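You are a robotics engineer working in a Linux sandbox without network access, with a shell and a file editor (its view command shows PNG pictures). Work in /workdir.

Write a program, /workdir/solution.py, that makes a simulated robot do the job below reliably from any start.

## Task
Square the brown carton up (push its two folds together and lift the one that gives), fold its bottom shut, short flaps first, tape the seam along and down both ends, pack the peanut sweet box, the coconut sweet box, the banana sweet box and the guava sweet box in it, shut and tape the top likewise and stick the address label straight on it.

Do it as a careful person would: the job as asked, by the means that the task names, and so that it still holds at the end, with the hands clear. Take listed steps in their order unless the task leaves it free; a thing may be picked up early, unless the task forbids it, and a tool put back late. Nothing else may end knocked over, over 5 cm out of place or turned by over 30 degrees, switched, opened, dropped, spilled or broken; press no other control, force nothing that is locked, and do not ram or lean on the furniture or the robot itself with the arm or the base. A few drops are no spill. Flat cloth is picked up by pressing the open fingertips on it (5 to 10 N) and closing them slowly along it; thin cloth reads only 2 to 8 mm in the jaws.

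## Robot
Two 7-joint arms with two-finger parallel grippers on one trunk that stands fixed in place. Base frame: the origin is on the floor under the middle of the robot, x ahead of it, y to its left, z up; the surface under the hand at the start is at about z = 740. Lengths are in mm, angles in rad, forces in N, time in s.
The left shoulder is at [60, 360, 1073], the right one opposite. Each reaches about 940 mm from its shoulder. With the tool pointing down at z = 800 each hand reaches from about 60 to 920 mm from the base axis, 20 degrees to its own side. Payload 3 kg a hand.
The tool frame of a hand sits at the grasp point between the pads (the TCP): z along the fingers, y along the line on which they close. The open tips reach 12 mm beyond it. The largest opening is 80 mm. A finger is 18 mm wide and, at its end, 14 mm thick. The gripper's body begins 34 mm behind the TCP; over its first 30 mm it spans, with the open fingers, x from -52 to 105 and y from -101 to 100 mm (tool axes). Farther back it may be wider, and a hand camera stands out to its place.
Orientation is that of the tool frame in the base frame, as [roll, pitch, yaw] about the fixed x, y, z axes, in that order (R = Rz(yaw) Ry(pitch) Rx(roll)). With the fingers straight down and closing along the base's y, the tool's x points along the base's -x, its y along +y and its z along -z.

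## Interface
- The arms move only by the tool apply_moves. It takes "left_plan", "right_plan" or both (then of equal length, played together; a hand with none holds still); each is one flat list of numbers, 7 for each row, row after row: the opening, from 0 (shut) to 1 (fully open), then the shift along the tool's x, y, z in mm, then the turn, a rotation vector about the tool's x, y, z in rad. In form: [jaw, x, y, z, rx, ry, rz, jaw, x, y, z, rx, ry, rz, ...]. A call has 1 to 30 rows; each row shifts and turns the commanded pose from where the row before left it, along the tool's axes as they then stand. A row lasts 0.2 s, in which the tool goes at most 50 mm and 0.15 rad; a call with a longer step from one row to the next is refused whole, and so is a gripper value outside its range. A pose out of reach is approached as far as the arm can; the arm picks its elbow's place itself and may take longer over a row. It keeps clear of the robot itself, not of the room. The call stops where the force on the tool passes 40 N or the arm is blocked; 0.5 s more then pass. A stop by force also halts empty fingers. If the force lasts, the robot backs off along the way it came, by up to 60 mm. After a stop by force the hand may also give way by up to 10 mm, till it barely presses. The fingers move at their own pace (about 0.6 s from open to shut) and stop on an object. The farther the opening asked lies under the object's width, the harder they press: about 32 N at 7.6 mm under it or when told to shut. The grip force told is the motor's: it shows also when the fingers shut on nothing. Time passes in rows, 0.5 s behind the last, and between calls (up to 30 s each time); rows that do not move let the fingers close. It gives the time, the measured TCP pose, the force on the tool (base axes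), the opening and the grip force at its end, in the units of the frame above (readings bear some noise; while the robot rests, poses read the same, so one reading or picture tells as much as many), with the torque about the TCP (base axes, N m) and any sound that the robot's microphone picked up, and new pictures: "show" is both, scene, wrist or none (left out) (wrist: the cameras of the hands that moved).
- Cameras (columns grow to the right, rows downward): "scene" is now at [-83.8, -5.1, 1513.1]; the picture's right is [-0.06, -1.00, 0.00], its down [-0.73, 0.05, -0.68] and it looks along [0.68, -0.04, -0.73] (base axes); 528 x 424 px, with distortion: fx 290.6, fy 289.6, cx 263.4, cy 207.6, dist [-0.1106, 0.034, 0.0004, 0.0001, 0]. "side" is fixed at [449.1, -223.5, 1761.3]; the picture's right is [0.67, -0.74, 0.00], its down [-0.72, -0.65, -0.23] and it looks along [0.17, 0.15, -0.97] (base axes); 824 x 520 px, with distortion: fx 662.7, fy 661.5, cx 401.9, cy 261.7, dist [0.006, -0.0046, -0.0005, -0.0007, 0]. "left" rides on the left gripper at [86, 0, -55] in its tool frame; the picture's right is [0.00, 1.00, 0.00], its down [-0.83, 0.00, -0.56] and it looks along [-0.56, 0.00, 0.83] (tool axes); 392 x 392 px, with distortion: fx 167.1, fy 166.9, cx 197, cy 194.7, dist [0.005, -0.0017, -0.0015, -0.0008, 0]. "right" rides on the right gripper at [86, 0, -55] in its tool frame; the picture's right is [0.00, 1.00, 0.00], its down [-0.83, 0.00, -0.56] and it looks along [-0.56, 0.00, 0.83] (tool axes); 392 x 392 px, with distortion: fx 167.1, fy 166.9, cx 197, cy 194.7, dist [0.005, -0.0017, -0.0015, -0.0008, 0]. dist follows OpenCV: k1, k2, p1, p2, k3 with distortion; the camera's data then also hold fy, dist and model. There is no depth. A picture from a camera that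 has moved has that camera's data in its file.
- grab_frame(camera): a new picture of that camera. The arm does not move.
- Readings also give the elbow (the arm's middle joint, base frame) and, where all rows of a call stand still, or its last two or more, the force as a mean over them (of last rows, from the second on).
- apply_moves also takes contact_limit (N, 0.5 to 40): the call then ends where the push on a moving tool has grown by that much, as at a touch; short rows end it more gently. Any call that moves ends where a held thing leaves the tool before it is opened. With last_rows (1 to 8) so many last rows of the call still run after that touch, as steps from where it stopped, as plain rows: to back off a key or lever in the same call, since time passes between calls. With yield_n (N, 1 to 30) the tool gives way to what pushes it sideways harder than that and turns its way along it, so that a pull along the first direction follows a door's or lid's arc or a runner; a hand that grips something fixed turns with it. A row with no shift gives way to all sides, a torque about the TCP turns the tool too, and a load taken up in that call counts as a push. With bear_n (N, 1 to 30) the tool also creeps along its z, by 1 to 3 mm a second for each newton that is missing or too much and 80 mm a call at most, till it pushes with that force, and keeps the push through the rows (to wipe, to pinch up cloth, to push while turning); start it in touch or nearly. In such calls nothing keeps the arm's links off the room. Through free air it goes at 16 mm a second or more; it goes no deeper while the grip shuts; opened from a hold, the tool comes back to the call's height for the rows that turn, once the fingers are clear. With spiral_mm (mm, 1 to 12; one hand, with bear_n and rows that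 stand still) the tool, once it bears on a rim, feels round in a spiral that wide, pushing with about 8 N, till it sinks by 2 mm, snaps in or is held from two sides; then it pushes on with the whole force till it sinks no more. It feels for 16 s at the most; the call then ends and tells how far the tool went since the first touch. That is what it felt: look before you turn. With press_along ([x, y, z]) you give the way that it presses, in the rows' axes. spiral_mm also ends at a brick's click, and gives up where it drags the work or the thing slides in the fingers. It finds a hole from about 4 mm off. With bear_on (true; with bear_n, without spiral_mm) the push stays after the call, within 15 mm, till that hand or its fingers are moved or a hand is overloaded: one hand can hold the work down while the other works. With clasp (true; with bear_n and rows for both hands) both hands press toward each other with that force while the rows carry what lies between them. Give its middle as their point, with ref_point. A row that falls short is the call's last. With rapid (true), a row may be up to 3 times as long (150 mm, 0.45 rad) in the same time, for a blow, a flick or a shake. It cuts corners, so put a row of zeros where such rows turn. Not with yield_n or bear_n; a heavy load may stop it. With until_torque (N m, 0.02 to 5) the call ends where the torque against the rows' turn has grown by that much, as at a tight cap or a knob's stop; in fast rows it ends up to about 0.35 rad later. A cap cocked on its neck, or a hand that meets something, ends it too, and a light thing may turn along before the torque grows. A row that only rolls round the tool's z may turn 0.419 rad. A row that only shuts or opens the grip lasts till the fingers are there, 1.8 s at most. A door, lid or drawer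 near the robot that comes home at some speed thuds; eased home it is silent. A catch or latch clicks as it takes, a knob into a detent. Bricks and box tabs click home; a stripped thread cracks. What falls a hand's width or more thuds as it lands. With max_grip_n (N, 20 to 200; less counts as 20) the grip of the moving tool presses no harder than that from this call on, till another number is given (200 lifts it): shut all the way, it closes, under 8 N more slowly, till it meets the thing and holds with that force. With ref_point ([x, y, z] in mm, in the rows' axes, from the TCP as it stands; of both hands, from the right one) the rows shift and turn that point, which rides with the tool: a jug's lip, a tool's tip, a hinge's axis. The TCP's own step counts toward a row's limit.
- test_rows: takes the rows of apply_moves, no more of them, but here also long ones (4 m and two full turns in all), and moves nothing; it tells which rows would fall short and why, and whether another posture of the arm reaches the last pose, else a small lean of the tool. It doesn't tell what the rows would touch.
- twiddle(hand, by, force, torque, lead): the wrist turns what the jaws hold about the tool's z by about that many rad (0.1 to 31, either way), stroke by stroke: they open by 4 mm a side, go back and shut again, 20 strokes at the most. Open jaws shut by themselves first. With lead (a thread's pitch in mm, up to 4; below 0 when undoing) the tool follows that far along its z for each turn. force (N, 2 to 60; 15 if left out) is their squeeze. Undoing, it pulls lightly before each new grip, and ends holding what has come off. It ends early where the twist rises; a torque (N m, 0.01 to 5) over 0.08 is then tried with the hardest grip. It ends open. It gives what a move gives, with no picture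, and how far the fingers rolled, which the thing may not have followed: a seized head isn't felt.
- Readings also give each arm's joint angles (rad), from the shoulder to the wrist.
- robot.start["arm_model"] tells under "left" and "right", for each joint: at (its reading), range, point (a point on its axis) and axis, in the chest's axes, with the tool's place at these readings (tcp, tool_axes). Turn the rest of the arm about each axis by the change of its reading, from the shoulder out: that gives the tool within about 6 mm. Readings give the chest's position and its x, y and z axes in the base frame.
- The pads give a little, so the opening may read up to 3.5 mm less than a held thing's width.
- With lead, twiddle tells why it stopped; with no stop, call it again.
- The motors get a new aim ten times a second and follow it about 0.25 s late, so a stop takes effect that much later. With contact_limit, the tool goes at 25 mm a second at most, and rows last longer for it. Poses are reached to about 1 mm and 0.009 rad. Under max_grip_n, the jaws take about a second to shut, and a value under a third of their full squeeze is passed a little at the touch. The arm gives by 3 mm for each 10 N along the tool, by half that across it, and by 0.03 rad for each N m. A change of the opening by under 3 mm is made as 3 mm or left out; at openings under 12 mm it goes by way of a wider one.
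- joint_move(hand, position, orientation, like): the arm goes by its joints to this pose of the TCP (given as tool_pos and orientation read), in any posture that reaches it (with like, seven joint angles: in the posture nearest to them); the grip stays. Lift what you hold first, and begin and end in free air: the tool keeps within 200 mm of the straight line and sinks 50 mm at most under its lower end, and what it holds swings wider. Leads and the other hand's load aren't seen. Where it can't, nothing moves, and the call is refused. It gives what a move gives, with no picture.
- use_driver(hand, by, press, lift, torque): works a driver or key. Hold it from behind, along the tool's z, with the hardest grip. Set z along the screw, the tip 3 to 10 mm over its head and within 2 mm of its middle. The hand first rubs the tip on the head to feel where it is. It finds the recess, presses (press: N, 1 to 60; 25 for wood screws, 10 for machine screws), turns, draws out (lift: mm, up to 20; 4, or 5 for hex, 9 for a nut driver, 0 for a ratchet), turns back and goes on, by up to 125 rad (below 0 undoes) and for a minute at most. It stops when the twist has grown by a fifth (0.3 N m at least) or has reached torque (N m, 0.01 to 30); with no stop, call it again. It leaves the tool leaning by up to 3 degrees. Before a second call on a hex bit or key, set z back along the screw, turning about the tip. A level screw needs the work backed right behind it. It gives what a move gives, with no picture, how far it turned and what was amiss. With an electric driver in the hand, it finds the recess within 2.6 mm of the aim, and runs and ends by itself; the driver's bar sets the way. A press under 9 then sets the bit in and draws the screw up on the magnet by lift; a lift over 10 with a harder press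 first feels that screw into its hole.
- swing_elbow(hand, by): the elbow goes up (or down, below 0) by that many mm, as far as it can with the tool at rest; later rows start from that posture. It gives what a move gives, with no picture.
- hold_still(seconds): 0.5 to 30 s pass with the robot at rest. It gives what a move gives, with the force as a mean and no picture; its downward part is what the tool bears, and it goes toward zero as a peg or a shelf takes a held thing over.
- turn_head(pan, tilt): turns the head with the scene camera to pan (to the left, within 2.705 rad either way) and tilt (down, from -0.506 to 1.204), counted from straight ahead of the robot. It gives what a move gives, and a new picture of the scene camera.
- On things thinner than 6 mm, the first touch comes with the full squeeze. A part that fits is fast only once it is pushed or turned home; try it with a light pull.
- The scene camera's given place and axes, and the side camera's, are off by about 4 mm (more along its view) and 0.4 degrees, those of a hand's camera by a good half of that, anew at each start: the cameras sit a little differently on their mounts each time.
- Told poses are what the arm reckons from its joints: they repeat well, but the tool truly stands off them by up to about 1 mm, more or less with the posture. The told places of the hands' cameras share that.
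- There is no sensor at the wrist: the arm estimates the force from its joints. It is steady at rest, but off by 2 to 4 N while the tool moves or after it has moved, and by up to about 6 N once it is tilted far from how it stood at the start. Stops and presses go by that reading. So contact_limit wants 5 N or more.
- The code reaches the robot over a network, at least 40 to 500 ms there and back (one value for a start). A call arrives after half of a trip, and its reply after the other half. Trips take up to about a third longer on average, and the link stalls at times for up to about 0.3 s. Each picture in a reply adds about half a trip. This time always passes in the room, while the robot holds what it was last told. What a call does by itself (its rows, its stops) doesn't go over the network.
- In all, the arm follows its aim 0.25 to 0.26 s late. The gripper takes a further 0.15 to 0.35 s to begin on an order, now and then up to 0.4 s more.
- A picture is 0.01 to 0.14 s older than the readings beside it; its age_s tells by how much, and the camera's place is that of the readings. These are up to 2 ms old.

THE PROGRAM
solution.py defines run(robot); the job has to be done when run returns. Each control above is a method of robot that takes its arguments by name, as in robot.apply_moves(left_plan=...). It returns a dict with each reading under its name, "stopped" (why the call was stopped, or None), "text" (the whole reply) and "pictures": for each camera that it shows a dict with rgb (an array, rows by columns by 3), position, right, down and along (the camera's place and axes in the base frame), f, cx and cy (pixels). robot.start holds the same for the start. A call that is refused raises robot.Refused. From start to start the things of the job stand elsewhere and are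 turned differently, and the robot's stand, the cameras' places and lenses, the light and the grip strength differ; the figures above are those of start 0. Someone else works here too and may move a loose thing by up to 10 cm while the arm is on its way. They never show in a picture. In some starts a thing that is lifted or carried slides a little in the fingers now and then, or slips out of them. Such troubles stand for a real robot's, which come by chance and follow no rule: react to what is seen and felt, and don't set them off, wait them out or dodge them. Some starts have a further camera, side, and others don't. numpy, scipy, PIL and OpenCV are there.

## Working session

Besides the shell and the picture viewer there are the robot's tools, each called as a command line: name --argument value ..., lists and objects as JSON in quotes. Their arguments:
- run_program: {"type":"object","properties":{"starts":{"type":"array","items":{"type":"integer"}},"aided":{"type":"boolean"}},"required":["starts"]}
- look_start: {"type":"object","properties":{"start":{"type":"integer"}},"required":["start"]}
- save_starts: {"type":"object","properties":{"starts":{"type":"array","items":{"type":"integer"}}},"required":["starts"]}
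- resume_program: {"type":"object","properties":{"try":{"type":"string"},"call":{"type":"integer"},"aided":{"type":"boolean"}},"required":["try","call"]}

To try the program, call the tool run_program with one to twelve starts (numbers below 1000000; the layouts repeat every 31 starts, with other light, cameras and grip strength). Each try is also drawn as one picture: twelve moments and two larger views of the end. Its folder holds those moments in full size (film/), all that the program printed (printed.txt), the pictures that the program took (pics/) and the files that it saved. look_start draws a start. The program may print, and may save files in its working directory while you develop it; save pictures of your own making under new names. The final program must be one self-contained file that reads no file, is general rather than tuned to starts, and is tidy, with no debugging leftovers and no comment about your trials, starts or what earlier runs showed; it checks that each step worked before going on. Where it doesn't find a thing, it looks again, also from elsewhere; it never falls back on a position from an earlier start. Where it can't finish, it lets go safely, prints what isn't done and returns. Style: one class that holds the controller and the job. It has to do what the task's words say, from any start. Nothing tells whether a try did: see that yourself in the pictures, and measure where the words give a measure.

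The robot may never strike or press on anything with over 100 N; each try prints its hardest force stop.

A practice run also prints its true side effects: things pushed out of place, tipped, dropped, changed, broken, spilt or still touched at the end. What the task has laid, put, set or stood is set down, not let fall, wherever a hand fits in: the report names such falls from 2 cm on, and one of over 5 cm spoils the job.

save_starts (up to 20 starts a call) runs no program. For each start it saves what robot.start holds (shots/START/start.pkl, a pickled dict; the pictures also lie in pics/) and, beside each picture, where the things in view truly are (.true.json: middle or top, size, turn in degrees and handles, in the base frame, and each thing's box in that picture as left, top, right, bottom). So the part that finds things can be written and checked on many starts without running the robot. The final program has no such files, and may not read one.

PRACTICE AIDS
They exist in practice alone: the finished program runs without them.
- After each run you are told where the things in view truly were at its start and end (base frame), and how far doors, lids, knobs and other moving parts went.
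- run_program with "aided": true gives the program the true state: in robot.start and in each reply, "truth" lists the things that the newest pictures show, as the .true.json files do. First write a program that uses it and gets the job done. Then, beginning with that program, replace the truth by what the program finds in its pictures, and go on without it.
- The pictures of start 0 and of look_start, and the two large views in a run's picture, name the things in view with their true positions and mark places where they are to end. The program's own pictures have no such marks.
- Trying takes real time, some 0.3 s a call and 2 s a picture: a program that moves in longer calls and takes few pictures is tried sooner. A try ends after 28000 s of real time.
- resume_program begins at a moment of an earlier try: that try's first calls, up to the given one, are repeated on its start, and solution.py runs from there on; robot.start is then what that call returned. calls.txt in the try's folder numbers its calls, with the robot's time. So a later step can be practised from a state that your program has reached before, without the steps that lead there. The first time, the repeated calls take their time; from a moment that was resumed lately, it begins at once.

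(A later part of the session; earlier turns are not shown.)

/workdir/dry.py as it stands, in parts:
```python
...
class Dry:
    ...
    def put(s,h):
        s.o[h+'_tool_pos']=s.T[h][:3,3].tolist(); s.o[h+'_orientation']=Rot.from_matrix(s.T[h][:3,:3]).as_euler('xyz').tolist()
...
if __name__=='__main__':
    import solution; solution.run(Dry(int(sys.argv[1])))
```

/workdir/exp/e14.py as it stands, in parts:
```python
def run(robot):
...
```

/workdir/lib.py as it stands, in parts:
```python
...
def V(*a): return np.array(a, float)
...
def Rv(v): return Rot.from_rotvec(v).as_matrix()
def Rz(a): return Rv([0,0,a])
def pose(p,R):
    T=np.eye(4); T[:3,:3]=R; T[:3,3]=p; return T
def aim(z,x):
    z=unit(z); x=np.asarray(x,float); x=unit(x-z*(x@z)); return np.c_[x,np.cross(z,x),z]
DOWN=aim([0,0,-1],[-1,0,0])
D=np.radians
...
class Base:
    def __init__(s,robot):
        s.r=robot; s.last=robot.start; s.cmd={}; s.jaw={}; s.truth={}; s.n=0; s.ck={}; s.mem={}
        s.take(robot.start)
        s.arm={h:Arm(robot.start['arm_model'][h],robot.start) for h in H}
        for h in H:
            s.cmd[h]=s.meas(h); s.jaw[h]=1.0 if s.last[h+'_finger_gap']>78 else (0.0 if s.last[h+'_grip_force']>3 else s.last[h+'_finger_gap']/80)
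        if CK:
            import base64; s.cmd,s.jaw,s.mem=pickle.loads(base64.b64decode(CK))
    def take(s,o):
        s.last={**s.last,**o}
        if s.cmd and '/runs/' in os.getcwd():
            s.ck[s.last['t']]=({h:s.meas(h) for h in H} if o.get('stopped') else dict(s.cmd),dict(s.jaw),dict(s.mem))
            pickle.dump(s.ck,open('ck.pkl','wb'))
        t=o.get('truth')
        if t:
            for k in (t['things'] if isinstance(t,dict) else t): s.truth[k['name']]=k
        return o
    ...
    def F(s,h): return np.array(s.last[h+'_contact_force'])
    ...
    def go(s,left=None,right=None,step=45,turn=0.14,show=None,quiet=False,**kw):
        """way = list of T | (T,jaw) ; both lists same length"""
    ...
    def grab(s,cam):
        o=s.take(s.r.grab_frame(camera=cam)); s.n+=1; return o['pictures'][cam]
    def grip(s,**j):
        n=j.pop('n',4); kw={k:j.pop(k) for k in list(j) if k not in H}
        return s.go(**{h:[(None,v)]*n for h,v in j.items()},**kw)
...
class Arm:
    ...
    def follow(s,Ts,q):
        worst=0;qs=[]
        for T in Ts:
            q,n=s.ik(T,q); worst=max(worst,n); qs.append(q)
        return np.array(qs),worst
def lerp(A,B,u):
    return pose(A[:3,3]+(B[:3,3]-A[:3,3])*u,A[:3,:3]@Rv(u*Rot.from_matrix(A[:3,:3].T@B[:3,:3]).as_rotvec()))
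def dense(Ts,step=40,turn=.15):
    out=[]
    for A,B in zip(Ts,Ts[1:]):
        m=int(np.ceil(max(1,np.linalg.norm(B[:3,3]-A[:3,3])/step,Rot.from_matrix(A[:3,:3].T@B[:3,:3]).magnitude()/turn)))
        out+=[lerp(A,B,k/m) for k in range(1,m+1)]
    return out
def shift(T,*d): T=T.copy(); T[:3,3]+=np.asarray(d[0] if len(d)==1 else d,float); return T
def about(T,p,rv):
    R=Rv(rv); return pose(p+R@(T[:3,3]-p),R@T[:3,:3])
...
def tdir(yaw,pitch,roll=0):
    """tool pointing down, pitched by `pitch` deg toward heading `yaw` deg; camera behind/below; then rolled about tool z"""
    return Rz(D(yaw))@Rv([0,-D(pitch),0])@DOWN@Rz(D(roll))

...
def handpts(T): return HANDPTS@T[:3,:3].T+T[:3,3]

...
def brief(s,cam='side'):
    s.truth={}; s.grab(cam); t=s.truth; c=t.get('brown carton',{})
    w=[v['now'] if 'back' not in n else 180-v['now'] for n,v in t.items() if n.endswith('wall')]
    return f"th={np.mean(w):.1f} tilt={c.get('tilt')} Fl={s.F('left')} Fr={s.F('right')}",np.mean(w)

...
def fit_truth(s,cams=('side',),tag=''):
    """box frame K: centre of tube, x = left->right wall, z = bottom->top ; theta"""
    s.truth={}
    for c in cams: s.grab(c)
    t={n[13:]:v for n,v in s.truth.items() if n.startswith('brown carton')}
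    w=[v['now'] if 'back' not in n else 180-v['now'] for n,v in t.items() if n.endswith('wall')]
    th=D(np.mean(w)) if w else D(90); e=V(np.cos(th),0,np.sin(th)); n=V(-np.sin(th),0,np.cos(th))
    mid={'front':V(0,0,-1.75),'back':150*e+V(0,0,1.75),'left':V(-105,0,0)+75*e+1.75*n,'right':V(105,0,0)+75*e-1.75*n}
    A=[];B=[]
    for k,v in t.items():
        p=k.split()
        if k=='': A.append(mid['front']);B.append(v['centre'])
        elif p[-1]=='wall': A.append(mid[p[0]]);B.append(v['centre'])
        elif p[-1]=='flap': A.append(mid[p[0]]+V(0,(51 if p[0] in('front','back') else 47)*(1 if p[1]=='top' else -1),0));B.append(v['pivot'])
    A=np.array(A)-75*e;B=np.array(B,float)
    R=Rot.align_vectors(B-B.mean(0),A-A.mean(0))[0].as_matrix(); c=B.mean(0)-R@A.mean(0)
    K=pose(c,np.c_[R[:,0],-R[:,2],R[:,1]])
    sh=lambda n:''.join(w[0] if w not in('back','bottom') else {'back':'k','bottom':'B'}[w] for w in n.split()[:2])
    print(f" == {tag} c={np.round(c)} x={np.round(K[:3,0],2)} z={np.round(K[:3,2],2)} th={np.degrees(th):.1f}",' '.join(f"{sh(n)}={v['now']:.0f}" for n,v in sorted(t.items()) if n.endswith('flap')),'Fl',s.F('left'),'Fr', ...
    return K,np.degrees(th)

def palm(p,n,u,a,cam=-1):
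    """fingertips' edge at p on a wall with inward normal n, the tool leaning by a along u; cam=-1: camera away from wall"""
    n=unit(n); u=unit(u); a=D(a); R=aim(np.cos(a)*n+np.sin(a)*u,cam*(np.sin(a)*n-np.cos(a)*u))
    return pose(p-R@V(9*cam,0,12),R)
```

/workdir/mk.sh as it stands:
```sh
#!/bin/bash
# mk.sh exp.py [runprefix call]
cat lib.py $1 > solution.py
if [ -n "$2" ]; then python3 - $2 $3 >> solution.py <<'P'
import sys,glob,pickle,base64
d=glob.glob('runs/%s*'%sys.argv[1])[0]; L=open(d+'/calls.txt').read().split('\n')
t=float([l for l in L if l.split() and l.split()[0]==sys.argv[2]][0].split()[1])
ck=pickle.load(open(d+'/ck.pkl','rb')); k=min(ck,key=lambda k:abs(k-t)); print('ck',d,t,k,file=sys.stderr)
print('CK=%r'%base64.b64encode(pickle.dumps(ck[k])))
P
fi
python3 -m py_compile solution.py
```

resume_program --try "018_start22" --call 23 --aided true

```text
start 22: the program ran to its end; ended at 40 s after 1 calls; force stops 1, the hardest at 46 N; side effects: none; picture: runs/019_start22/film.png
truly, at the start (base frame, mm): brown carton middle [556.0, -105.0, 742.0], turned -90.0 degrees; peanut sweet box middle [448.0, 73.0, 759.0], turned -55.0 degrees; brown carton inside top [512.0, -105.0, 818.0], turned -90.0 degrees; coconut sweet box middle [478.0, 246.0, 757.0], turned -126.0 degrees; banana sweet box middle [556.0, 143.0, 755.0], turned -169.0 degrees; guava sweet box middle [770.0, 1.0, 758.0], turned 15.0 degrees; address label middle [713.0, 110.0, 815.0], turned -90.0 degrees; brown carton back top flap middle [644.0, -256.0, 751.0], turned to 0.0 degrees (shut 90.0, open 0.0); brown carton back wall middle [555.0, -255.0, 751.0], turned to 178.0 degrees (shut 90.0, open 0.0); label feeder middle [746.0, 110.0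, 777.0], turned -90.0 degrees; brown carton back bottom flap middle [466.0, -255.0, 751.0], turned to 0.0 degrees (shut 90.0, open 0.0); brown carton front top flap middle [645.0, -106.0, 742.0], turned to 0.0 degrees (shut 90.0, open 0.0); brown carton left top flap middle [641.0, -76.0, 748.0], turned to 0.0 degrees (shut 90.0, open 0.0); brown carton left wall middle [556.0, -75.0, 748.0], turned to 2.0 degrees (shut 90.0, open 0.0); brown carton front bottom flap middle [467.0, -105.0, 742.0], turned to 0.0 degrees (shut 90.0, open 0.0); red tape gun middle [614.0, -566.0, 769.0], turned 10.0 degrees
truly, at the end (base frame, mm): brown carton middle [557.0, -102.0, 742.0], turned -90.0 degrees; peanut sweet box middle [448.0, 73.0, 759.0], turned -55.0 degrees; coconut sweet box middle [478.0, 246.0, 757.0], turned -126.0 degrees; banana sweet box middle [556.0, 148.0, 755.0], turned -170.0 degrees; guava sweet box middle [770.0, 1.0, 758.0], turned 15.0 degrees; address label middle [713.0, 110.0, 815.0], turned -90.0 degrees; brown carton right wall middle [557.0, -228.0, 816.0], turned to 74.6 degrees (shut 90.0, open 0.0); brown carton left wall middle [557.0, -15.0, 817.0], turned to 74.6 degrees (shut 90.0, open 0.0); brown carton right bottom flap middle [472.0, -228.0, 815.0], turned to 0.0 degrees (shut 90.0, open 0.0); brown carton right top flap middle [642.0, -228.0, 815.0], turned to 0.0 degrees (shut 90.0, open 0.0); brown carton left top flap middle [642.0, -14.0, 817.0], turned to 0.0 degrees (shut 90.0, open 0.0); brown carton left bottom flap middle [472.0, -15.0, 817.0], turned to 0.0 degrees (shut 90.0, open 0.0); brown carton back wall middle [557.0, -141.0, 890.0], turned to 105.4 degrees (shut 90.0, open 0.0); label feeder middle [746.0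, 110.0, 777.0], turned -90.0 degrees; brown carton back bottom flap middle [468.0, -141.0, 890.0], turned to 0.1 degrees (shut 90.0, open 0.0); brown carton back top flap middle [646.0, -141.0, 890.0], turned to 0.1 degrees (shut 90.0, open 0.0)
truly, parts that move: brown carton back top flap turns from 90 (shut) to 0 (open) degrees: 0 at the start, 0 to 0.1 on the way, 0.1 at the end; brown carton back wall turns from 90 (shut) to 0 (open) degrees: 178 at the start, 51.5 to 178 on the way, 105.4 at the end; brown carton back bottom flap turns from 90 (shut) to 0 (open) degrees: 0 at the start, 0 to 0.1 on the way, 0.1 at the end; brown carton front top flap turns from 90 (shut) to 0 (open) degrees: 0 at the start, 0 to 0.7 on the way, 0.7 at the end; brown carton left top flap turns from 90 (shut) to 0 (open) degrees: 0 at the start, 0 to 0 on the way, 0 at the end; brown carton left wall turns from 90 (shut) to 0 (open) degrees: 2 at the start, 2 to 128.5 on the way, 74.6 at the end; brown carton front bottom flap turns from 90 (shut) to 0 (open) degrees: 0 at the start, 0 to 0.3 on the way, 0.3 at the end; brown carton right wall turns from 90 (shut) to 0 (open) degrees: 114.2 at the start, 74.6 to 128.5 on the way, 74.6 at the end
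 ==  c=[ 557. -121.  816.] x=[ 0. -1. -0.] z=[ 1.  0. -0.] th=74.6 kB=0 kt=0 lB=0 lt=0 rB=0 rt=0 Fl [ 1.6 -0.9 -1.5] Fr [ 0.2  0.8 -0.6]
   UNREACHABLE right 0.655 [-1.066 -1.542  2.173  3.017  0.071 -0.556 -1.111]
```

```bash
cd /workdir; python3 - <<'E'
s=open('lib.py').read()
s=s.replace("dict(s.jaw),dict(s.mem))","dict(s.jaw),{**s.mem,'q':{h:s.last[h+'_joint angles'] for h in H}})")
s=s.replace("""    s.truth={}
    for c in cams: s.grab(c)
""","""    if hasattr(type(s.r),'put') and 'K' in s.mem: return s.mem['K'],s.mem['th']
    s.truth={}
    for c in cams: s.grab(c)
""")
s=s.replace("    return K,np.degrees(th)","    s.mem['K']=K; s.mem['th']=np.degrees(th); s.take({})\n    return K,np.degrees(th)")
open('lib.py','w').write(s)
s=open('dry.py').read()
s=s.replace("    import solution; solution.run(Dry(int(sys.argv[1])))","""    import solution,base64; d=Dry(int(sys.argv[1]))
    if solution.CK:
        cmd,jaw,mem=pickle.loads(base64.b64decode(solution.CK))
        for h in H:
            d.o[h+'_joint angles']=mem['q'][h] if 'q' in mem else d.arm[h].follow(dense([d.T[h],cmd[h]]),d.o[h+'_joint angles'])[0][-1]
            d.T[h]=cmd[h]; d.put(h)
        am=d.start['arm_model']; d.start=dict(d.o)
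    solution.run(d)""")
open('dry.py','w').write(s)
E
python3 - <<'E'
import pickle
from lib import *
st=pickle.load(open('shots/22/start.pkl','rb'))
arm={h:Arm(st['arm_model'][h],st) for h in H}
for h,sg in(('left',1),('left',-1),('right',-1),('right',1)):
 for tilt in(30,45):
  for yaw in(-90,90):
   line=''
   for cy in(-120,-220,-320):
    for cx in(450,550,650,750):
      p=V(cx-112,cy+sg*107,830); G=pose(p,tdir(0,90-tilt,180)@Rz(np.pi)); 
      T0=pose(st[h+'_tool_pos'],Rot.from_euler('xyz',st[h+'_orientation']).as_matrix())
      Rf=Rv([0,D(90),0])@G[:3,:3]; E=pose([cx,cy+sg*107,1020],Rf)
      G=pose(p,aim([np.cos(D(tilt)),0,-np.sin(D(tilt))],[0,0,1])); Rf=Rv([0,D(90),0])@G[:3,:3]; E=pose([cx,cy+sg*107,1020],Rf)
      Y=about(E,V(cx,cy,0),[0,0,D(yaw)])
      best=9
      for via in(90,-90):
        M=pose((T0[:3,3]+p)/2+V(0,0,60),Rz(D(via))@DOWN)
        qs,w=arm[h].follow(dense([T0,M,shift(G,-50*G[:3,2]),G,E,lerp(E,Y,.5),Y,shift(Y,0,0,-40)],50,.2),st[h+'_joint angles']); best=min(best,w)
      line+='#' if best<.01 else '.'
    line+=' '
   print(h,sg,tilt,yaw,line)
E
```

```text
left 1 30 -90 .... .... .... 
left 1 30 90 ##.. ##.. #... 
left 1 45 -90 .... .... .... 
left 1 45 90 ##.. #... #... 
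left -1 30 -90 #... .... .... 
left -1 30 90 #... .... .... 
left -1 45 -90 .... .... .... 
left -1 45 90 .... .... .... 
right -1 30 -90 .##. .... .... 
right -1 30 90 .... .... .... 
right -1 45 -90 .##. .... .... 
right -1 45 90 .... .... .... 
right 1 30 -90 ###. ###. .##. 
right 1 30 90 .... .... .... 
right 1 45 -90 ##.. ##.. .##. 
right 1 45 90 .#.. .... .... 
```

```bash
cd /workdir; cat > exp/e14.py <<'E'

def run(robot):
    s=Base(robot); q=dict(quiet=True)
    if hasattr(type(robot),'put'): s.mem.update(K=pose([557,-121,816],np.c_[[0,-1,0],[0,0,-1],[1,0,0]]),th=74.6)
    K,th=fit_truth(s); a=D(th)
    ex=K[:3,0]; ez=K[:3,2]; up=np.cos(a)*ex-np.sin(a)*K[:3,1]
    p=K[:3,3]-106.8*ex-(123-11)*ez+10*up
    R=aim(np.cos(D(30))*ez-np.sin(D(30))*up,up); G=pose(p,R)
    back=shift(G,-50*R[:,2])
    s.go(left=shift(s.cmd['left'],0,200,50),**q)
    s.go(right=[(shift(s.cmd['right'],0,0,90),.5),pose([450,-200,1000],tdir(70,25)),shift(back,0,0,100),back],**q)
    s.go(right=G,step=12); s.grip(right=0,n=5); fit_truth(s,tag='gripped')
    s.go(right=[shift(about(G,p,[0,D(t),0]),t*1.2,-t*2,t*2.2) for t in (15,30,45)],step=20,turn=.1,**q); fit_truth(s,tag='45')
    Rf=aim([-np.sin(D(30)),0,-np.cos(D(30))],[1,0,0])
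    s.go(right=pose([560,-120,740+330],Rz(D(-30))@Rf),step=20,turn=.1,**q); fit_truth(s,tag='90')
    s.go(right=pose([640,-200,740+330],Rz(D(-90))@Rf),step=20,turn=.1,**q); fit_truth(s,tag='yaw')
    s.go(right=pose([640,-200,740+239],Rz(D(-90))@Rf),step=6); fit_truth(s,tag='down')
    s.grip(right=.5); s.go(right=shift(s.cmd['right'],0,-100,100),**q); fit_truth(s,tag='free')
E
./mk.sh exp/e14.py 018 23; python3 dry.py 22
```

```text
  #3 t=0 r p=[445.  -16.9 825.6] err=[-0. -0.  0.] rot=0.0 F=[0. 0. 0.] gap=80.0 g=0.0 q=[-0.94 -1.39  2.01  2.61 -0.07 -0.53 -1.16]
  #4 t=0 r p=[445.  -16.9 825.6] err=[-0. -0. -0.] rot=0.0 F=[0. 0. 0.] gap=80.0 g=0.0 q=[-0.94 -1.38  2.01  2.61 -0.05 -0.53 -1.18]
   UNREACHABLE right 0.01 [-2.183 -0.045  2.71   2.571 -0.018  0.223 -2.379]ck runs/018_start22 40.0 39.9
```

```bash
cd /workdir; cat > exp/e15.py <<'E'

def run(robot):
    s=Base(robot); q=dict(quiet=True)
    c=V(557,-128,740+105); sg={'left':1,'right':-1}
    def hands(half,dy=0): return {h:palm(c+V(0,sg[h]*half+dy,0),V(0,-sg[h],0),V(.6,0,-.8),45,-1) for h in H}
    s.go(right=[(shift(s.cmd['right'],0,0,90),.7)],left=(s.cmd['left'],.7),**q)
    A=hands(150); s.go(**{h:[shift(A[h],0,0,100),A[h]] for h in H},**q)
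    s.go(**hands(118),step=10,**q); s.go(**hands(104),step=3); fit_truth(s,tag='clasp')
    G=hands(104)
    Ts={h:[shift(about(G[h],c,[0,D(t),0]),0,-t,np.interp(t,[0,15,45,70,90],[0,40,65,60,45])) for t in range(0,91,5)] for h in H}
    s.go(**Ts,step=20,turn=.1); K,th=fit_truth(s,tag='flip')
    dz=740+127-K[2,3]
    s.go(**{h:shift(s.cmd[h],0,0,dz) for h in H},step=4); fit_truth(s,tag='down')
    s.go(**{h:shift(s.cmd[h],0,sg[h]*30,0) for h in H},step=4,**q)
    s.go(**{h:shift(s.cmd[h],0,sg[h]*60,120) for h in H},**q); fit_truth(s,tag='free')
E
./mk.sh exp/e15.py 018 23; python3 dry.py 22
```

```text
  #4 t=0 l p=[555.7  -9.2 846.7] err=[0. 0. 0.] rot=0.0 F=[0. 0. 0.] gap=80.0 g=0.1 q=[ 0.59  0.48  0.02  2.12  2.39  0.5  -3.52]
  #4 t=0 r p=[ 555.7 -246.8  846.7] err=[ 0. -0. -0.] rot=0.0 F=[0. 0. 0.] gap=80.0 g=0.0 q=[ 0.08  0.3  -0.01  2.44  1.87  0.79 -3.49]
 == clasp c=[ 556. -180.  746.] x=[-0.01 -1.    0.  ] z=[ 1.   -0.01  0.  ] th=2.0 kB=0 kt=0 fB=0 ft=0 lt=0 Fl [0. 0. 0.] Fr [0. 0. 0.]
  #6 t=0 l p=[558.7 -99.2 891.3] err=[0. 0. 0.] rot=0.0 F=[0. 0. 0.] gap=80.0 g=0.1 q=[ 0.44  0.8   0.06  1.52  1.09  1.38 -1.23]
  #6 t=0 r p=[ 558.7 -336.8  891.3] err=[0. 0. 0.] rot=0.0 F=[0. 0. 0.] gap=80.0 g=0.0 q=[-0.05  0.66 -0.19  1.74  0.7   1.79 -1.66]
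  #8 t=0 l p=[ 558.7  -99.2 1011.8] err=[ 0.  0. -0.] rot=0.0 F=[0. 0. 0.] gap=80.0 g=0.1 q=[ 0.44  0.61  0.06  1.54  1.07  1.47 -1.08]
  #8 t=0 r p=[ 558.7 -336.8 1011.8] err=[ 0. -0. -0.] rot=0.0 F=[0. 0. 0.] gap=80.0 g=0.0 q=[-0.05  0.46 -0.2   1.72  0.69  1.95 -1.53]ck runs/018_start22 40.0 39.9
```

```bash
cd /workdir; sed -i 's/V(.6,0,-.8),45,-1/V(.7,0,-.7),28,1/' exp/e15.py; ./mk.sh exp/e15.py 018 23; python3 dry.py 22 | cut -c1-200
```

```text
  #4 t=0 l p=[558.6  -9.2 843.4] err=[-0. -0.  0.] rot=0.0 F=[0. 0. 0.] gap=80.0 g=0.1 q=[-0.01  0.61  0.52  2.14  2.18  0.72 -0.66]
  #4 t=0 r p=[ 558.6 -246.8  843.4] err=[-0.  0.  0.] rot=0.0 F=[0. 0. 0.] gap=80.0 g=0.0 q=[-0.16  0.44  0.08  2.37  1.7   1.13 -0.5 ]
 == clasp c=[ 556. -180.  746.] x=[-0.01 -1.    0.  ] z=[ 1.   -0.01  0.  ] th=2.0 kB=0 kt=0 fB=0 ft=0 lt=0 Fl [0. 0. 0.] Fr [0. 0. 0.]
  #6 t=0 l p=[555.4 -99.2 888.4] err=[-0. -0.  0.] rot=0.0 F=[0. 0. 0.] gap=80.0 g=0.1 q=[0.08 0.77 0.52 1.78 1.18 0.98 1.63]
  #6 t=0 r p=[ 555.4 -336.8  888.4] err=[0. 0. 0.] rot=0.0 F=[0. 0. 0.] gap=80.0 g=0.0 q=[-0.2   0.59 -0.09  1.92  0.89  1.67  1.32]
  #8 t=0 l p=[ 555.4  -99.2 1008.9] err=[-0.  0.  0.] rot=0.0 F=[0. 0. 0.] gap=80.0 g=0.1 q=[0.14 0.51 0.43 1.82 1.24 1.1  1.79]
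  #8 t=0 r p=[ 555.4 -336.8 1008.9] err=[-0. -0.  0.] rot=0.0 F=[0. 0. 0.] gap=80.0 g=0.0 q=[-0.16  0.37 -0.15  1.93  0.9   1.81  1.47]ck runs/018_start22 40.0 39.9
```

resume_program --try "018_start22" --call 23 --aided true

```text
start 22: the program ran to its end; ended at 50 s after 5 calls; force stops 0; side effects: parcel right is still touched; parcel left is still touched; parcel left top is still touched; parcel right bottom is still touched; parcel peanut is still touched; picture: runs/020_start22/film.png
truly, at the start (base frame, mm): brown carton middle [556.0, -105.0, 742.0], turned -90.0 degrees; peanut sweet box middle [448.0, 73.0, 759.0], turned -55.0 degrees; brown carton inside top [512.0, -105.0, 818.0], turned -90.0 degrees; coconut sweet box middle [478.0, 246.0, 757.0], turned -126.0 degrees; banana sweet box middle [556.0, 143.0, 755.0], turned -169.0 degrees; guava sweet box middle [770.0, 1.0, 758.0], turned 15.0 degrees; address label middle [713.0, 110.0, 815.0], turned -90.0 degrees; brown carton back top flap middle [644.0, -256.0, 751.0], turned to 0.0 degrees (shut 90.0, open 0.0); brown carton back wall middle [555.0, -255.0, 751.0], turned to 178.0 degrees (shut 90.0, open 0.0); label feeder middle [746.0, 110.0, 777.0], turned -90.0 degrees; brown carton back bottom flap middle [466.0, -255.0, 751.0], turned to 0.0 degrees (shut 90.0, open 0.0); brown carton front top flap middle [645.0, -106.0, 742.0], turned to 0.0 degrees (shut 90.0, open 0.0); brown carton left top flap middle [641.0, -76.0, 748.0], turned to 0.0 degrees (shut 90.0, open 0.0); brown carton left wall middle [556.0, -75.0, 748.0], turned to 2.0 degrees (shut 90.0, open 0.0); brown carton front bottom flap middle [467.0, -105.0, 742.0], turned to 0.0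 degrees (shut 90.0, open 0.0); red tape gun middle [614.0, -566.0, 769.0], turned 10.0 degrees
truly, at the end (base frame, mm): brown carton middle [534.0, -123.0, 765.0], turned -85.0 degrees; peanut sweet box middle [448.0, 66.0, 759.0], turned -57.0 degrees; brown carton inside top [489.0, -110.0, 840.0], turned -85.0 degrees; coconut sweet box middle [478.0, 246.0, 757.0], turned -126.0 degrees; banana sweet box middle [556.0, 148.0, 755.0], turned -170.0 degrees; guava sweet box middle [770.0, 1.0, 758.0], turned 15.0 degrees; address label middle [713.0, 110.0, 815.0], turned -90.0 degrees; brown carton right wall middle [544.0, -234.0, 864.0], turned to 71.9 degrees (shut 90.0, open 0.0); brown carton left wall middle [526.0, -26.0, 818.0], turned to 71.9 degrees (shut 90.0, open 0.0); brown carton left top flap middle [610.0, -18.0, 818.0], turned to 0.4 degrees (shut 90.0, open 0.0); brown carton right top flap middle [629.0, -226.0, 864.0], turned to 0.0 degrees (shut 90.0, open 0.0); brown carton right bottom flap middle [460.0, -241.0, 864.0], turned to 0.1 degrees (shut 90.0, open 0.0); brown carton left bottom flap middle [441.0, -34.0, 818.0], turned to 0.0 degrees (shut 90.0, open 0.0); brown carton back wall middle [536.0, -136.0, 918.0], turned to 108.1 degrees (shut 90.0, open 0.0); brown carton front top flap middle [623.0, -115.0, 765.0], turned to 0.6 degrees (shut 90.0, open 0.0); brown carton back top flap middle [624.0, -128.0, 917.0], turned to 0.1 degrees (shut 90.0, open 0.0)
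truly, parts that move: brown carton back top flap turns from 90 (shut) to 0 (open) degrees: 0 at the start, 0 to 0.1 on the way, 0.1 at the end; brown carton back wall turns from 90 (shut) to 0 (open) degrees: 178 at the start, 105.4 to 178 on the way, 108.1 at the end; brown carton back bottom flap turns from 90 (shut) to 0 (open) degrees: 0 at the start, 0 to 0.1 on the way, 0.1 at the end; brown carton front top flap turns from 90 (shut) to 0 (open) degrees: 0 at the start, 0 to 0.6 on the way, 0.6 at the end; brown carton left top flap turns from 90 (shut) to 0 (open) degrees: 0 at the start, 0 to 0.4 on the way, 0.4 at the end; brown carton left wall turns from 90 (shut) to 0 (open) degrees: 2 at the start, 2 to 74.6 on the way, 71.9 at the end; brown carton front bottom flap turns from 90 (shut) to 0 (open) degrees: 0 at the start, 0 to 0 on the way, 0 at the end; brown carton right wall turns from 90 (shut) to 0 (open) degrees: 74.6 at the start, 71.9 to 74.6 on the way, 71.9 at the end
  #4 t=50 l p=[558.4  -8.5 843. ] err=[-0.2  0.7 -0.4] rot=0.2 F=[ 1.9  3.3 -0.9] gap=56.2 g=0.1 q=[-0.53  1.06  1.1   2.05  2.13  0.28 -1.06]
  #4 t=50 r p=[ 558.6 -247.4  842.8] err=[-0.  -0.6 -0.6] rot=0.3 F=[-0.1 -3.9 -1.7] gap=56.2 g=0.0 q=[-0.31  0.45  0.22  2.37  1.67  1.08 -0.51]
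 == clasp c=[ 535. -130.  841.] x=[ 0.09 -0.97  0.22] z=[ 1.    0.09 -0.  ] th=71.9 kB=0 kt=0 ft=1 lB=0 lt=0 rB=0 rt=0 Fl [ 1.9  3.3 -0.9] Fr [-0.1 -3.9 -1.7]
   UNREACHABLE left 0.849 [ 0.014  1.708  1.56   0.656  2.748 -0.556 -0.736]
```

```bash
cd /workdir
cat > exp/e16.py <<'E'

def run(robot):
    s=Base(robot); q=dict(quiet=True)
    K,th=fit_truth(s); C=pose(K[:3,3]*V(1,1,0)+V(0,0,740)-75*K[:3,0],Rz(np.arctan2(K[1,0],K[0,0])))
    P=lambda *a:(C@V(*a,1))[:3]
    def tip(x,z,hd,pitch):
        R=tdir(-90+hd,pitch); return pose(P(x,0,z+max(0,18*np.sin(D(pitch))))-R@V(-9,0,12),R)
    L=lambda x,p=0,z=1:tip(x,z,0,p)
    Rr=lambda x,p=0,z=1:tip(x,z,180,p)
    for pl,pr in((0,0),(4,-4),(0,-4)):
        s.go(left=L(-110,pl),right=Rr(260,pr),step=5,**q); b=4
        for F in(10,15,20,25,30,35):
            for k in range(2):
                s.go(left=L(-105+b,pl,.5),right=Rr(255-b,pr),step=2,**q); f=(s.F('left')[1]-s.F('right')[1])/2
                if k==0: b+=(F-f)*.45
            s.go(right=Rr(255-b,pr,9),step=2,**q); m,th=brief(s); print(pl,pr,F,round(b,1),round(f),m)
            s.go(right=Rr(255-b,pr),step=3,**q); b+=2.2
            if th>3: break
        s.go(left=L(-110,pl),right=Rr(260,pr),step=5,**q); print('released',brief(s)[0])
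E
./mk.sh exp/e16.py 016 4
```

```text
ck runs/016_start22 10.3 10.3
```

resume_program --try "016_start22" --call 4 --aided true

```text
start 22: the program ran to its end; ended at 59 s after 55 calls; force stops 0; side effects: none; picture: runs/021_start22/film.png
truly, at the start (base frame, mm): brown carton middle [556.0, -105.0, 742.0], turned -90.0 degrees; peanut sweet box middle [448.0, 73.0, 759.0], turned -55.0 degrees; brown carton inside top [512.0, -105.0, 818.0], turned -90.0 degrees; coconut sweet box middle [478.0, 246.0, 757.0], turned -126.0 degrees; banana sweet box middle [556.0, 143.0, 755.0], turned -169.0 degrees; guava sweet box middle [770.0, 1.0, 758.0], turned 15.0 degrees; address label middle [713.0, 110.0, 815.0], turned -90.0 degrees; brown carton back top flap middle [644.0, -256.0, 751.0], turned to 0.0 degrees (shut 90.0, open 0.0); brown carton back wall middle [555.0, -255.0, 751.0], turned to 178.0 degrees (shut 90.0, open 0.0); label feeder middle [746.0, 110.0, 777.0], turned -90.0 degrees; brown carton back bottom flap middle [466.0, -255.0, 751.0], turned to 0.0 degrees (shut 90.0, open 0.0); brown carton front top flap middle [645.0, -106.0, 742.0], turned to 0.0 degrees (shut 90.0, open 0.0); brown carton left top flap middle [641.0, -76.0, 748.0], turned to 0.0 degrees (shut 90.0, open 0.0); brown carton left wall middle [556.0, -75.0, 748.0], turned to 2.0 degrees (shut 90.0, open 0.0); brown carton front bottom flap middle [467.0, -105.0, 742.0], turned to 0.0 degrees (shut 90.0, open 0.0); red tape gun middle [614.0, -566.0, 769.0], turned 10.0 degrees
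truly, at the end (base frame, mm): brown carton middle [557.0, -160.0, 742.0], turned -90.0 degrees; peanut sweet box middle [448.0, 73.0, 759.0], turned -55.0 degrees; brown carton inside top [512.0, -161.0, 818.0], turned -90.0 degrees; coconut sweet box middle [478.0, 246.0, 757.0], turned -126.0 degrees; banana sweet box middle [556.0, 143.0, 755.0], turned -169.0 degrees; guava sweet box middle [770.0, 1.0, 758.0], turned 15.0 degrees; address label middle [713.0, 110.0, 815.0], turned -90.0 degrees; brown carton right wall middle [557.0, -341.0, 744.0], turned to 2.0 degrees (shut 90.0, open 0.0); brown carton left wall middle [557.0, -130.0, 748.0], turned to 2.0 degrees (shut 90.0, open 0.0); brown carton back wall middle [557.0, -310.0, 751.0], turned to 178.0 degrees (shut 90.0, open 0.0); brown carton right bottom flap middle [472.0, -341.0, 744.0], turned to -0.0 degrees (shut 90.0, open 0.0); brown carton left top flap middle [641.0, -130.0, 748.0], turned to 0.0 degrees (shut 90.0, open 0.0); brown carton left bottom flap middle [472.0, -130.0, 748.0], turned to 0.0 degrees (shut 90.0, open 0.0); brown carton right top flap middle [642.0, -340.0, 744.0], turned to -0.0 degrees (shut 90.0, open 0.0); brown carton back bottom flap middle [468.0, -310.0, 751.0], turned to 0.0 degrees (shut 90.0, open 0.0); brown carton front top flap middle [645.0, -160.0, 742.0], turned to 0.0 degrees (shut 90.0, open 0.0)
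truly, parts that move: brown carton back top flap turns from 90 (shut) to 0 (open) degrees: 0 at the start, 0 to 0 on the way, 0 at the end; brown carton back wall turns from 90 (shut) to 0 (open) degrees: 178 at the start, 174.8 to 178 on the way, 178 at the end; brown carton back bottom flap turns from 90 (shut) to 0 (open) degrees: 0 at the start, 0 to 0 on the way, 0 at the end; brown carton front top flap turns from 90 (shut) to 0 (open) degrees: 0 at the start, 0 to 0 on the way, 0 at the end; brown carton left top flap turns from 90 (shut) to 0 (open) degrees: 0 at the start, 0 to 0 on the way, 0 at the end; brown carton left wall turns from 90 (shut) to 0 (open) degrees: 2 at the start, 2 to 5.2 on the way, 2 at the end; brown carton front bottom flap turns from 90 (shut) to 0 (open) degrees: 0 at the start, 0 to 0 on the way, 0 at the end; brown carton left bottom flap turns from 90 (shut) to 0 (open) degrees: 0 at the start, 0 to 0 on the way, 0 at the end
 ==  c=[ 556. -237.  746.] x=[-0.01 -1.    0.  ] z=[ 1.   -0.01 -0.  ] th=2.0 kB=0 kt=0 fB=0 ft=0 lB=0 lt=0 Fl [ 1.3 -1.8  0. ] Fr [-1.   0.7 -0.7]
0 0 10 5.3 11 th=2.0 tilt=1 Fl=[0.9 9.3 1.5] Fr=[ -0.3 -11.   -1.2]
0 0 15 7.8 14 th=2.0 tilt=1 Fl=[ 1.4 14.4  2.2] Fr=[  0.7 -14.8  -1. ]
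0 0 20 9.9 20 th=5.1 tilt=0 Fl=[ 1.8 20.2  3.9] Fr=[  0.7 -21.1  -0.2]
released th=2.0 tilt=0 Fl=[ 3.  -1.4  0.4] Fr=[ 0.2  0.5 -0.4]
4 -4 10 3.9 10 th=2.0 tilt=1 Fl=[-0.2 10.   1.5] Fr=[ -0.1 -10.5  -1.5]
4 -4 15 6.4 14 th=2.0 tilt=1 Fl=[ 0.1 16.1  3.3] Fr=[ -0.4 -12.9  -0.7]
4 -4 20 8.2 20 th=5.1 tilt=0 Fl=[-0.3 19.   4.4] Fr=[  0.3 -17.5   0.7]
released th=2.0 tilt=0 Fl=[ 0.3 -1.7 -0.5] Fr=[-0.5  0.8  0. ]
0 -4 10 4.3 10 th=2.0 tilt=1 Fl=[ 0.  11.3  1.2] Fr=[  0.1 -10.   -0.5]
0 -4 15 6.1 15 th=2.0 tilt=1 Fl=[-0.5 15.2  2.6] Fr=[  0.6 -13.4  -1.6]
0 -4 20 8.2 20 th=4.8 tilt=0 Fl=[-0.9 20.4  4.7] Fr=[  1.3 -18.9   1.1]
released th=2.0 tilt=0 Fl=[ 0.2 -1.6 -0.3] Fr=[0.  4.4 2.8]
```

```bash
cd /workdir
cat > exp/e17.py <<'E'

def run(robot):
    s=Base(robot); q=dict(quiet=True)
    C=pose([556,-162,740],Rz(D(-90.5)))
    P=lambda *a:(C@V(*a,1))[:3]
    def tip(x,z,hd,pitch):
        R=tdir(-90+hd,pitch); return pose(P(x,0,z+max(0,18*np.sin(D(pitch))))-R@V(-9,0,12),R)
    L=lambda x,p=0,z=1:tip(x,z,0,p)
    Rr=lambda x,p=0,z=1:tip(x,z,180,p)
    s.go(left=L(-90,0,.5),right=Rr(240),step=3,**q)
    edge=lambda th,b:(105+150*np.cos(D(th))+3.5*np.sin(D(th))-b,max(1,150*np.sin(D(th))-6))
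    arc=lambda th,b:Rr(edge(th,b)[0],0,edge(th,b)[1])
    def left(th):
        T=L(-105,20); pts=(handpts(T)-C[:3,3])@C[:3,:3]; pts=pts[pts[:,2]<150]; a=D(th)
        pen=((pts[:,0]+105)*np.sin(a)-(pts[:,2]-3.5)*np.cos(a)+3.5).max()/np.sin(a)
        return L(-105-max(0,pen)+1,20)
    s.go(right=[arc(5,15),arc(10,12)],step=2,**q)
    s.go(left=[L(-97),L(-101,8),L(-103,20)],right=[arc(15,8),arc(20,4),arc(25,3)],step=4,**q)
    ths=np.arange(30,86,5)
    s.go(left=[left(t) if t>55 else L(-103,20) for t in ths],right=[arc(t,1) for t in ths],step=14,**q); fit_truth(s,tag='85')
    x,z=edge(85,1)
    def hook(x,y,z,yaw,roll,pt):
        R=tdir(90-yaw,0)@Rv([-D(roll),0,0]); return pose(P(x,y,z)-R@pt,R)
    A=V(-9,-30,12); B=V(0,30,12)
    s.go(right=[hook(x,30,z+3,0,20,A),hook(x,25,z+3,30,20,A),hook(x,20,z+3,60,20,A)],step=10,**q); fit_truth(s,tag='turned')
    b=np.linalg.inv(C)@s.cmd['right']@V(*B,1); print(b)
    s.go(right=[hook(b[0],b[1],154,60,12,B),hook(b[0],b[1],153,60,0,B)],step=3,turn=.07,**q); fit_truth(s,tag='pressed')
    s.go(left=shift(s.cmd['left'],0,50,0),**q); s.go(left=shift(s.cmd['left'],0,80,150),**q)
    x0=b[0]-150*np.cos(D(85))
    top=lambda t,lead=0,dz=-3:hook(x0+150*np.cos(D(t))-lead,b[1],7+150*np.sin(D(t))+dz,60,0,B)
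    for tm in(130,136,142):
        s.go(right=[top(t,np.interp(t,[90,105],[0,8]),np.interp(t,[100,tm],[-3,0])) for t in np.linspace(90,tm,12)],step=12,**q); fit_truth(s,tag=tm)
        s.go(right=[top(t,0,0) for t in np.linspace(tm,88,8)]+[top(88,0,20)],step=16,**q); K,th=fit_truth(s,tag='rest')
        c=(np.linalg.inv(C)@K)[0,3]-75*np.cos(D(th)); x0=c+40
        s.go(right=[top(th,0,10),top(th)],step=5,**q)
    s.go(right=top(th,0,60),**q)
E
./mk.sh exp/e17.py 016 4; python3 dry.py 22 | grep -v == ; python3 -c "
from lib import *
R=tdir(30,0)@Rv([-D(20),0,0]);print(R@V(0,30,12),R@V(0,-30,12))"
```

```text
[ 76.548 -16.37  166.95    1.   ]
[-16.148  27.968  -1.016] [ 12.043 -20.86  -21.537]ck runs/016_start22 10.3 10.3
```

resume_program --try "016_start22" --call 4 --aided true

```text
start 22: the program ran to its end; ended at 63 s after 27 calls; force stops 0; side effects: none; picture: runs/022_start22/film.png
truly, at the start (base frame, mm): brown carton middle [556.0, -105.0, 742.0], turned -90.0 degrees; peanut sweet box middle [448.0, 73.0, 759.0], turned -55.0 degrees; brown carton inside top [512.0, -105.0, 818.0], turned -90.0 degrees; coconut sweet box middle [478.0, 246.0, 757.0], turned -126.0 degrees; banana sweet box middle [556.0, 143.0, 755.0], turned -169.0 degrees; guava sweet box middle [770.0, 1.0, 758.0], turned 15.0 degrees; address label middle [713.0, 110.0, 815.0], turned -90.0 degrees; brown carton back top flap middle [644.0, -256.0, 751.0], turned to 0.0 degrees (shut 90.0, open 0.0); brown carton back wall middle [555.0, -255.0, 751.0], turned to 178.0 degrees (shut 90.0, open 0.0); label feeder middle [746.0, 110.0, 777.0], turned -90.0 degrees; brown carton back bottom flap middle [466.0, -255.0, 751.0], turned to 0.0 degrees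 (shut 90.0, open 0.0); brown carton front top flap middle [645.0, -106.0, 742.0], turned to 0.0 degrees (shut 90.0, open 0.0); brown carton left top flap middle [641.0, -76.0, 748.0], turned to 0.0 degrees (shut 90.0, open 0.0); brown carton left wall middle [556.0, -75.0, 748.0], turned to 2.0 degrees (shut 90.0, open 0.0); brown carton front bottom flap middle [467.0, -105.0, 742.0], turned to 0.0 degrees (shut 90.0, open 0.0); red tape gun middle [614.0, -566.0, 769.0], turned 10.0 degrees
truly, at the end (base frame, mm): brown carton middle [580.0, -120.0, 742.0], turned -104.0 degrees; peanut sweet box middle [442.0, 88.0, 759.0], turned -49.0 degrees; coconut sweet box middle [478.0, 246.0, 757.0], turned -126.0 degrees; banana sweet box middle [558.0, 154.0, 755.0], turned -174.0 degrees; guava sweet box middle [770.0, 1.0, 758.0], turned 15.0 degrees; address label middle [713.0, 110.0, 815.0], turned -90.0 degrees; brown carton back wall middle [578.0, -126.0, 895.0], turned to 92.3 degrees (shut 90.0, open 0.0); brown carton back bottom flap middle [492.0, -105.0, 895.0], turned to -0.2 degrees (shut 90.0, open 0.0); brown carton back top flap middle [665.0, -147.0, 896.0], turned to -1.2 degrees (shut 90.0, open 0.0); brown carton left bottom flap middle [522.0, 0.0, 819.0], turned to 1.3 degrees (shut 90.0, open 0.0); brown carton right wall middle [554.0, -227.0, 819.0], turned to 87.7 degrees (shut 90.0, open 0.0); brown carton left wall middle [604.0, -19.0, 819.0], turned to 87.7 degrees (shut 90.0, open 0.0); brown carton right bottom flap middle [471.0, -207.0, 818.0], turned to -0.4 degrees (shut 90.0, open 0.0); brown carton right top flap middle [636.0, -248.0, 818.0], turned to -1.3 degrees (shut 90.0, open 0.0); brown carton left top flap middle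 [687.0, -40.0, 819.0], turned to 1.1 degrees (shut 90.0, open 0.0); label feeder middle [746.0, 110.0, 777.0], turned -90.0 degrees
truly, parts that move: brown carton back top flap turns from 90 (shut) to 0 (open) degrees: 0 at the start, -4.4 to 0 on the way, -1.2 at the end; brown carton back wall turns from 90 (shut) to 0 (open) degrees: 178 at the start, 45 to 178 on the way, 92.3 at the end; brown carton back bottom flap turns from 90 (shut) to 0 (open) degrees: 0 at the start, -0.2 to 0.1 on the way, -0.2 at the end; brown carton front top flap turns from 90 (shut) to 0 (open) degrees: 0 at the start, 0 to 0.9 on the way, 0.9 at the end; brown carton left top flap turns from 90 (shut) to 0 (open) degrees: 0 at the start, 0 to 8.2 on the way, 1.1 at the end; brown carton left wall turns from 90 (shut) to 0 (open) degrees: 2 at the start, 2 to 135 on the way, 87.7 at the end; brown carton front bottom flap turns from 90 (shut) to 0 (open) degrees: 0 at the start, 0 to 3.1 on the way, 1.2 at the end; brown carton left bottom flap turns from 90 (shut) to 0 (open) degrees: 0 at the start, 0 to 2.5 on the way, 1.3 at the end
 == 85 c=[ 558. -167.  819.] x=[ 0. -1.  0.] z=[1. 0. 0.] th=84.6 kB=0 kt=0 fB=0 lB=0 lt=0 rB=0 rt=-0 Fl [1.2 2.5 1.7] Fr [-0.3 -3.8 -0.7]
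 == turned c=[ 572. -161.  837.] x=[ 0.08 -0.99  0.1 ] z=[ 0.98  0.06 -0.17] th=119.3 kB=0 fB=0 lB=0 lt=0 rB=0 rt=-1 Fl [ 3.9 18.1 -4. ] Fr [ -2.9 -18.9   2.7]
[ 76.548 -16.37  166.95    1.   ]
 == pressed c=[ 572. -161.  827.] x=[ 0.07 -1.   -0.  ] z=[ 0.98  0.07 -0.17] th=126.3 kB=0 fB=0 lB=0 lt=0 rB=0 rt=-1 Fl [ 5.  18.8 -2.7] Fr [ -2.4 -19.3   0.3]
 == 130 c=[595. -48. 807.] x=[-0.04 -1.   -0.  ] z=[ 1.   -0.04  0.07] th=129.5 kB=0 fB=2 lB=1 lt=8 rB=0 rt=-1 Fl [ 0.2 -0.5 -1.4] Fr [-1.5 -2.4  0.4]
 == rest c=[ 595. -114.  816.] x=[-0.09 -1.    0.  ] z=[ 1.   -0.09 -0.  ] th=73.8 kB=0 kt=-1 lB=1 lt=1 rB=0 rt=-1 Fl [ 0.1 -0.9 -0.8] Fr [-0.2  0.5 -1.5]
 == 136 c=[593. -46. 799.] x=[-0.2  -0.98  0.  ] z=[ 0.98 -0.2   0.05] th=135.0 kB=0 kt=-4 fB=3 ft=1 lB=1 lt=8 rt=-1 Fl [ 0.1 -0.7 -1. ] Fr [-5.3 -5.7  9.6]
 == rest c=[ 588. -120.  818.] x=[-0.2  -0.98  0.  ] z=[ 0.98 -0.2   0.  ] th=82.5 kB=0 kt=-1 fB=1 ft=1 lB=1 lt=1 rB=-0 Fl [-0.1 -0.3 -1.5] Fr [-0.4  0.3 -0.7]
 == 142 c=[582. -46. 796.] x=[-0.26 -0.97  0.  ] z=[ 0.97 -0.26 -0.  ] th=135.0 kB=-0 kt=-3 fB=1 ft=1 lB=2 lt=7 rB=-0 Fl [-0.4 -0.8 -0.9] Fr [ -8.  -16.   30.5]
 == rest c=[ 579. -123.  819.] x=[-0.24 -0.97 -0.  ] z=[ 0.97 -0.24  0.  ] th=87.8 kB=-0 kt=-1 fB=1 ft=1 lB=1 lt=1 rB=-0 Fl [-0.2 -0.8 -0.8] Fr [-0.1  0.7 -1.7]
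```

```bash
cd /workdir; ls runs/022*/pics | grep png | tr '\n' ' '; ls runs/022*/film; python3 - <<'E'
import cv2,glob,numpy as np
fs=sorted(glob.glob('runs/022*/pics/*side.png'))
ims=[cv2.imread(f) for f in fs[-9:-6]]
fs=sorted(glob.glob('runs/022*/film/*'))
f2=[cv2.imread(f) for f in fs[4:7]]
h,w=f2[0].shape[:2]
a=np.hstack([cv2.resize(i,(520,328)) for i in ims]); b=np.hstack([cv2.resize(i[int(h*.2):int(h*.6),int(w*.35):int(w*.75)],(520,328),interpolation=cv2.INTER_CUBIC) for i in f2])
cv2.imwrite('v/a.png',np.vstack([a,b]))
E
```

```text
012_side.png 015_side.png 017_side.png 022_side.png 024_side.png 028_side.png 031_side.png 035_side.png 037_side.png 00_0s.png
01_7s.png
02_13s.png
03_19s.png
04_25s.png
05_32s.png
06_32s.png
07_39s.png
08_47s.png
09_55s.png
10_61s.png
11_63s.png
```

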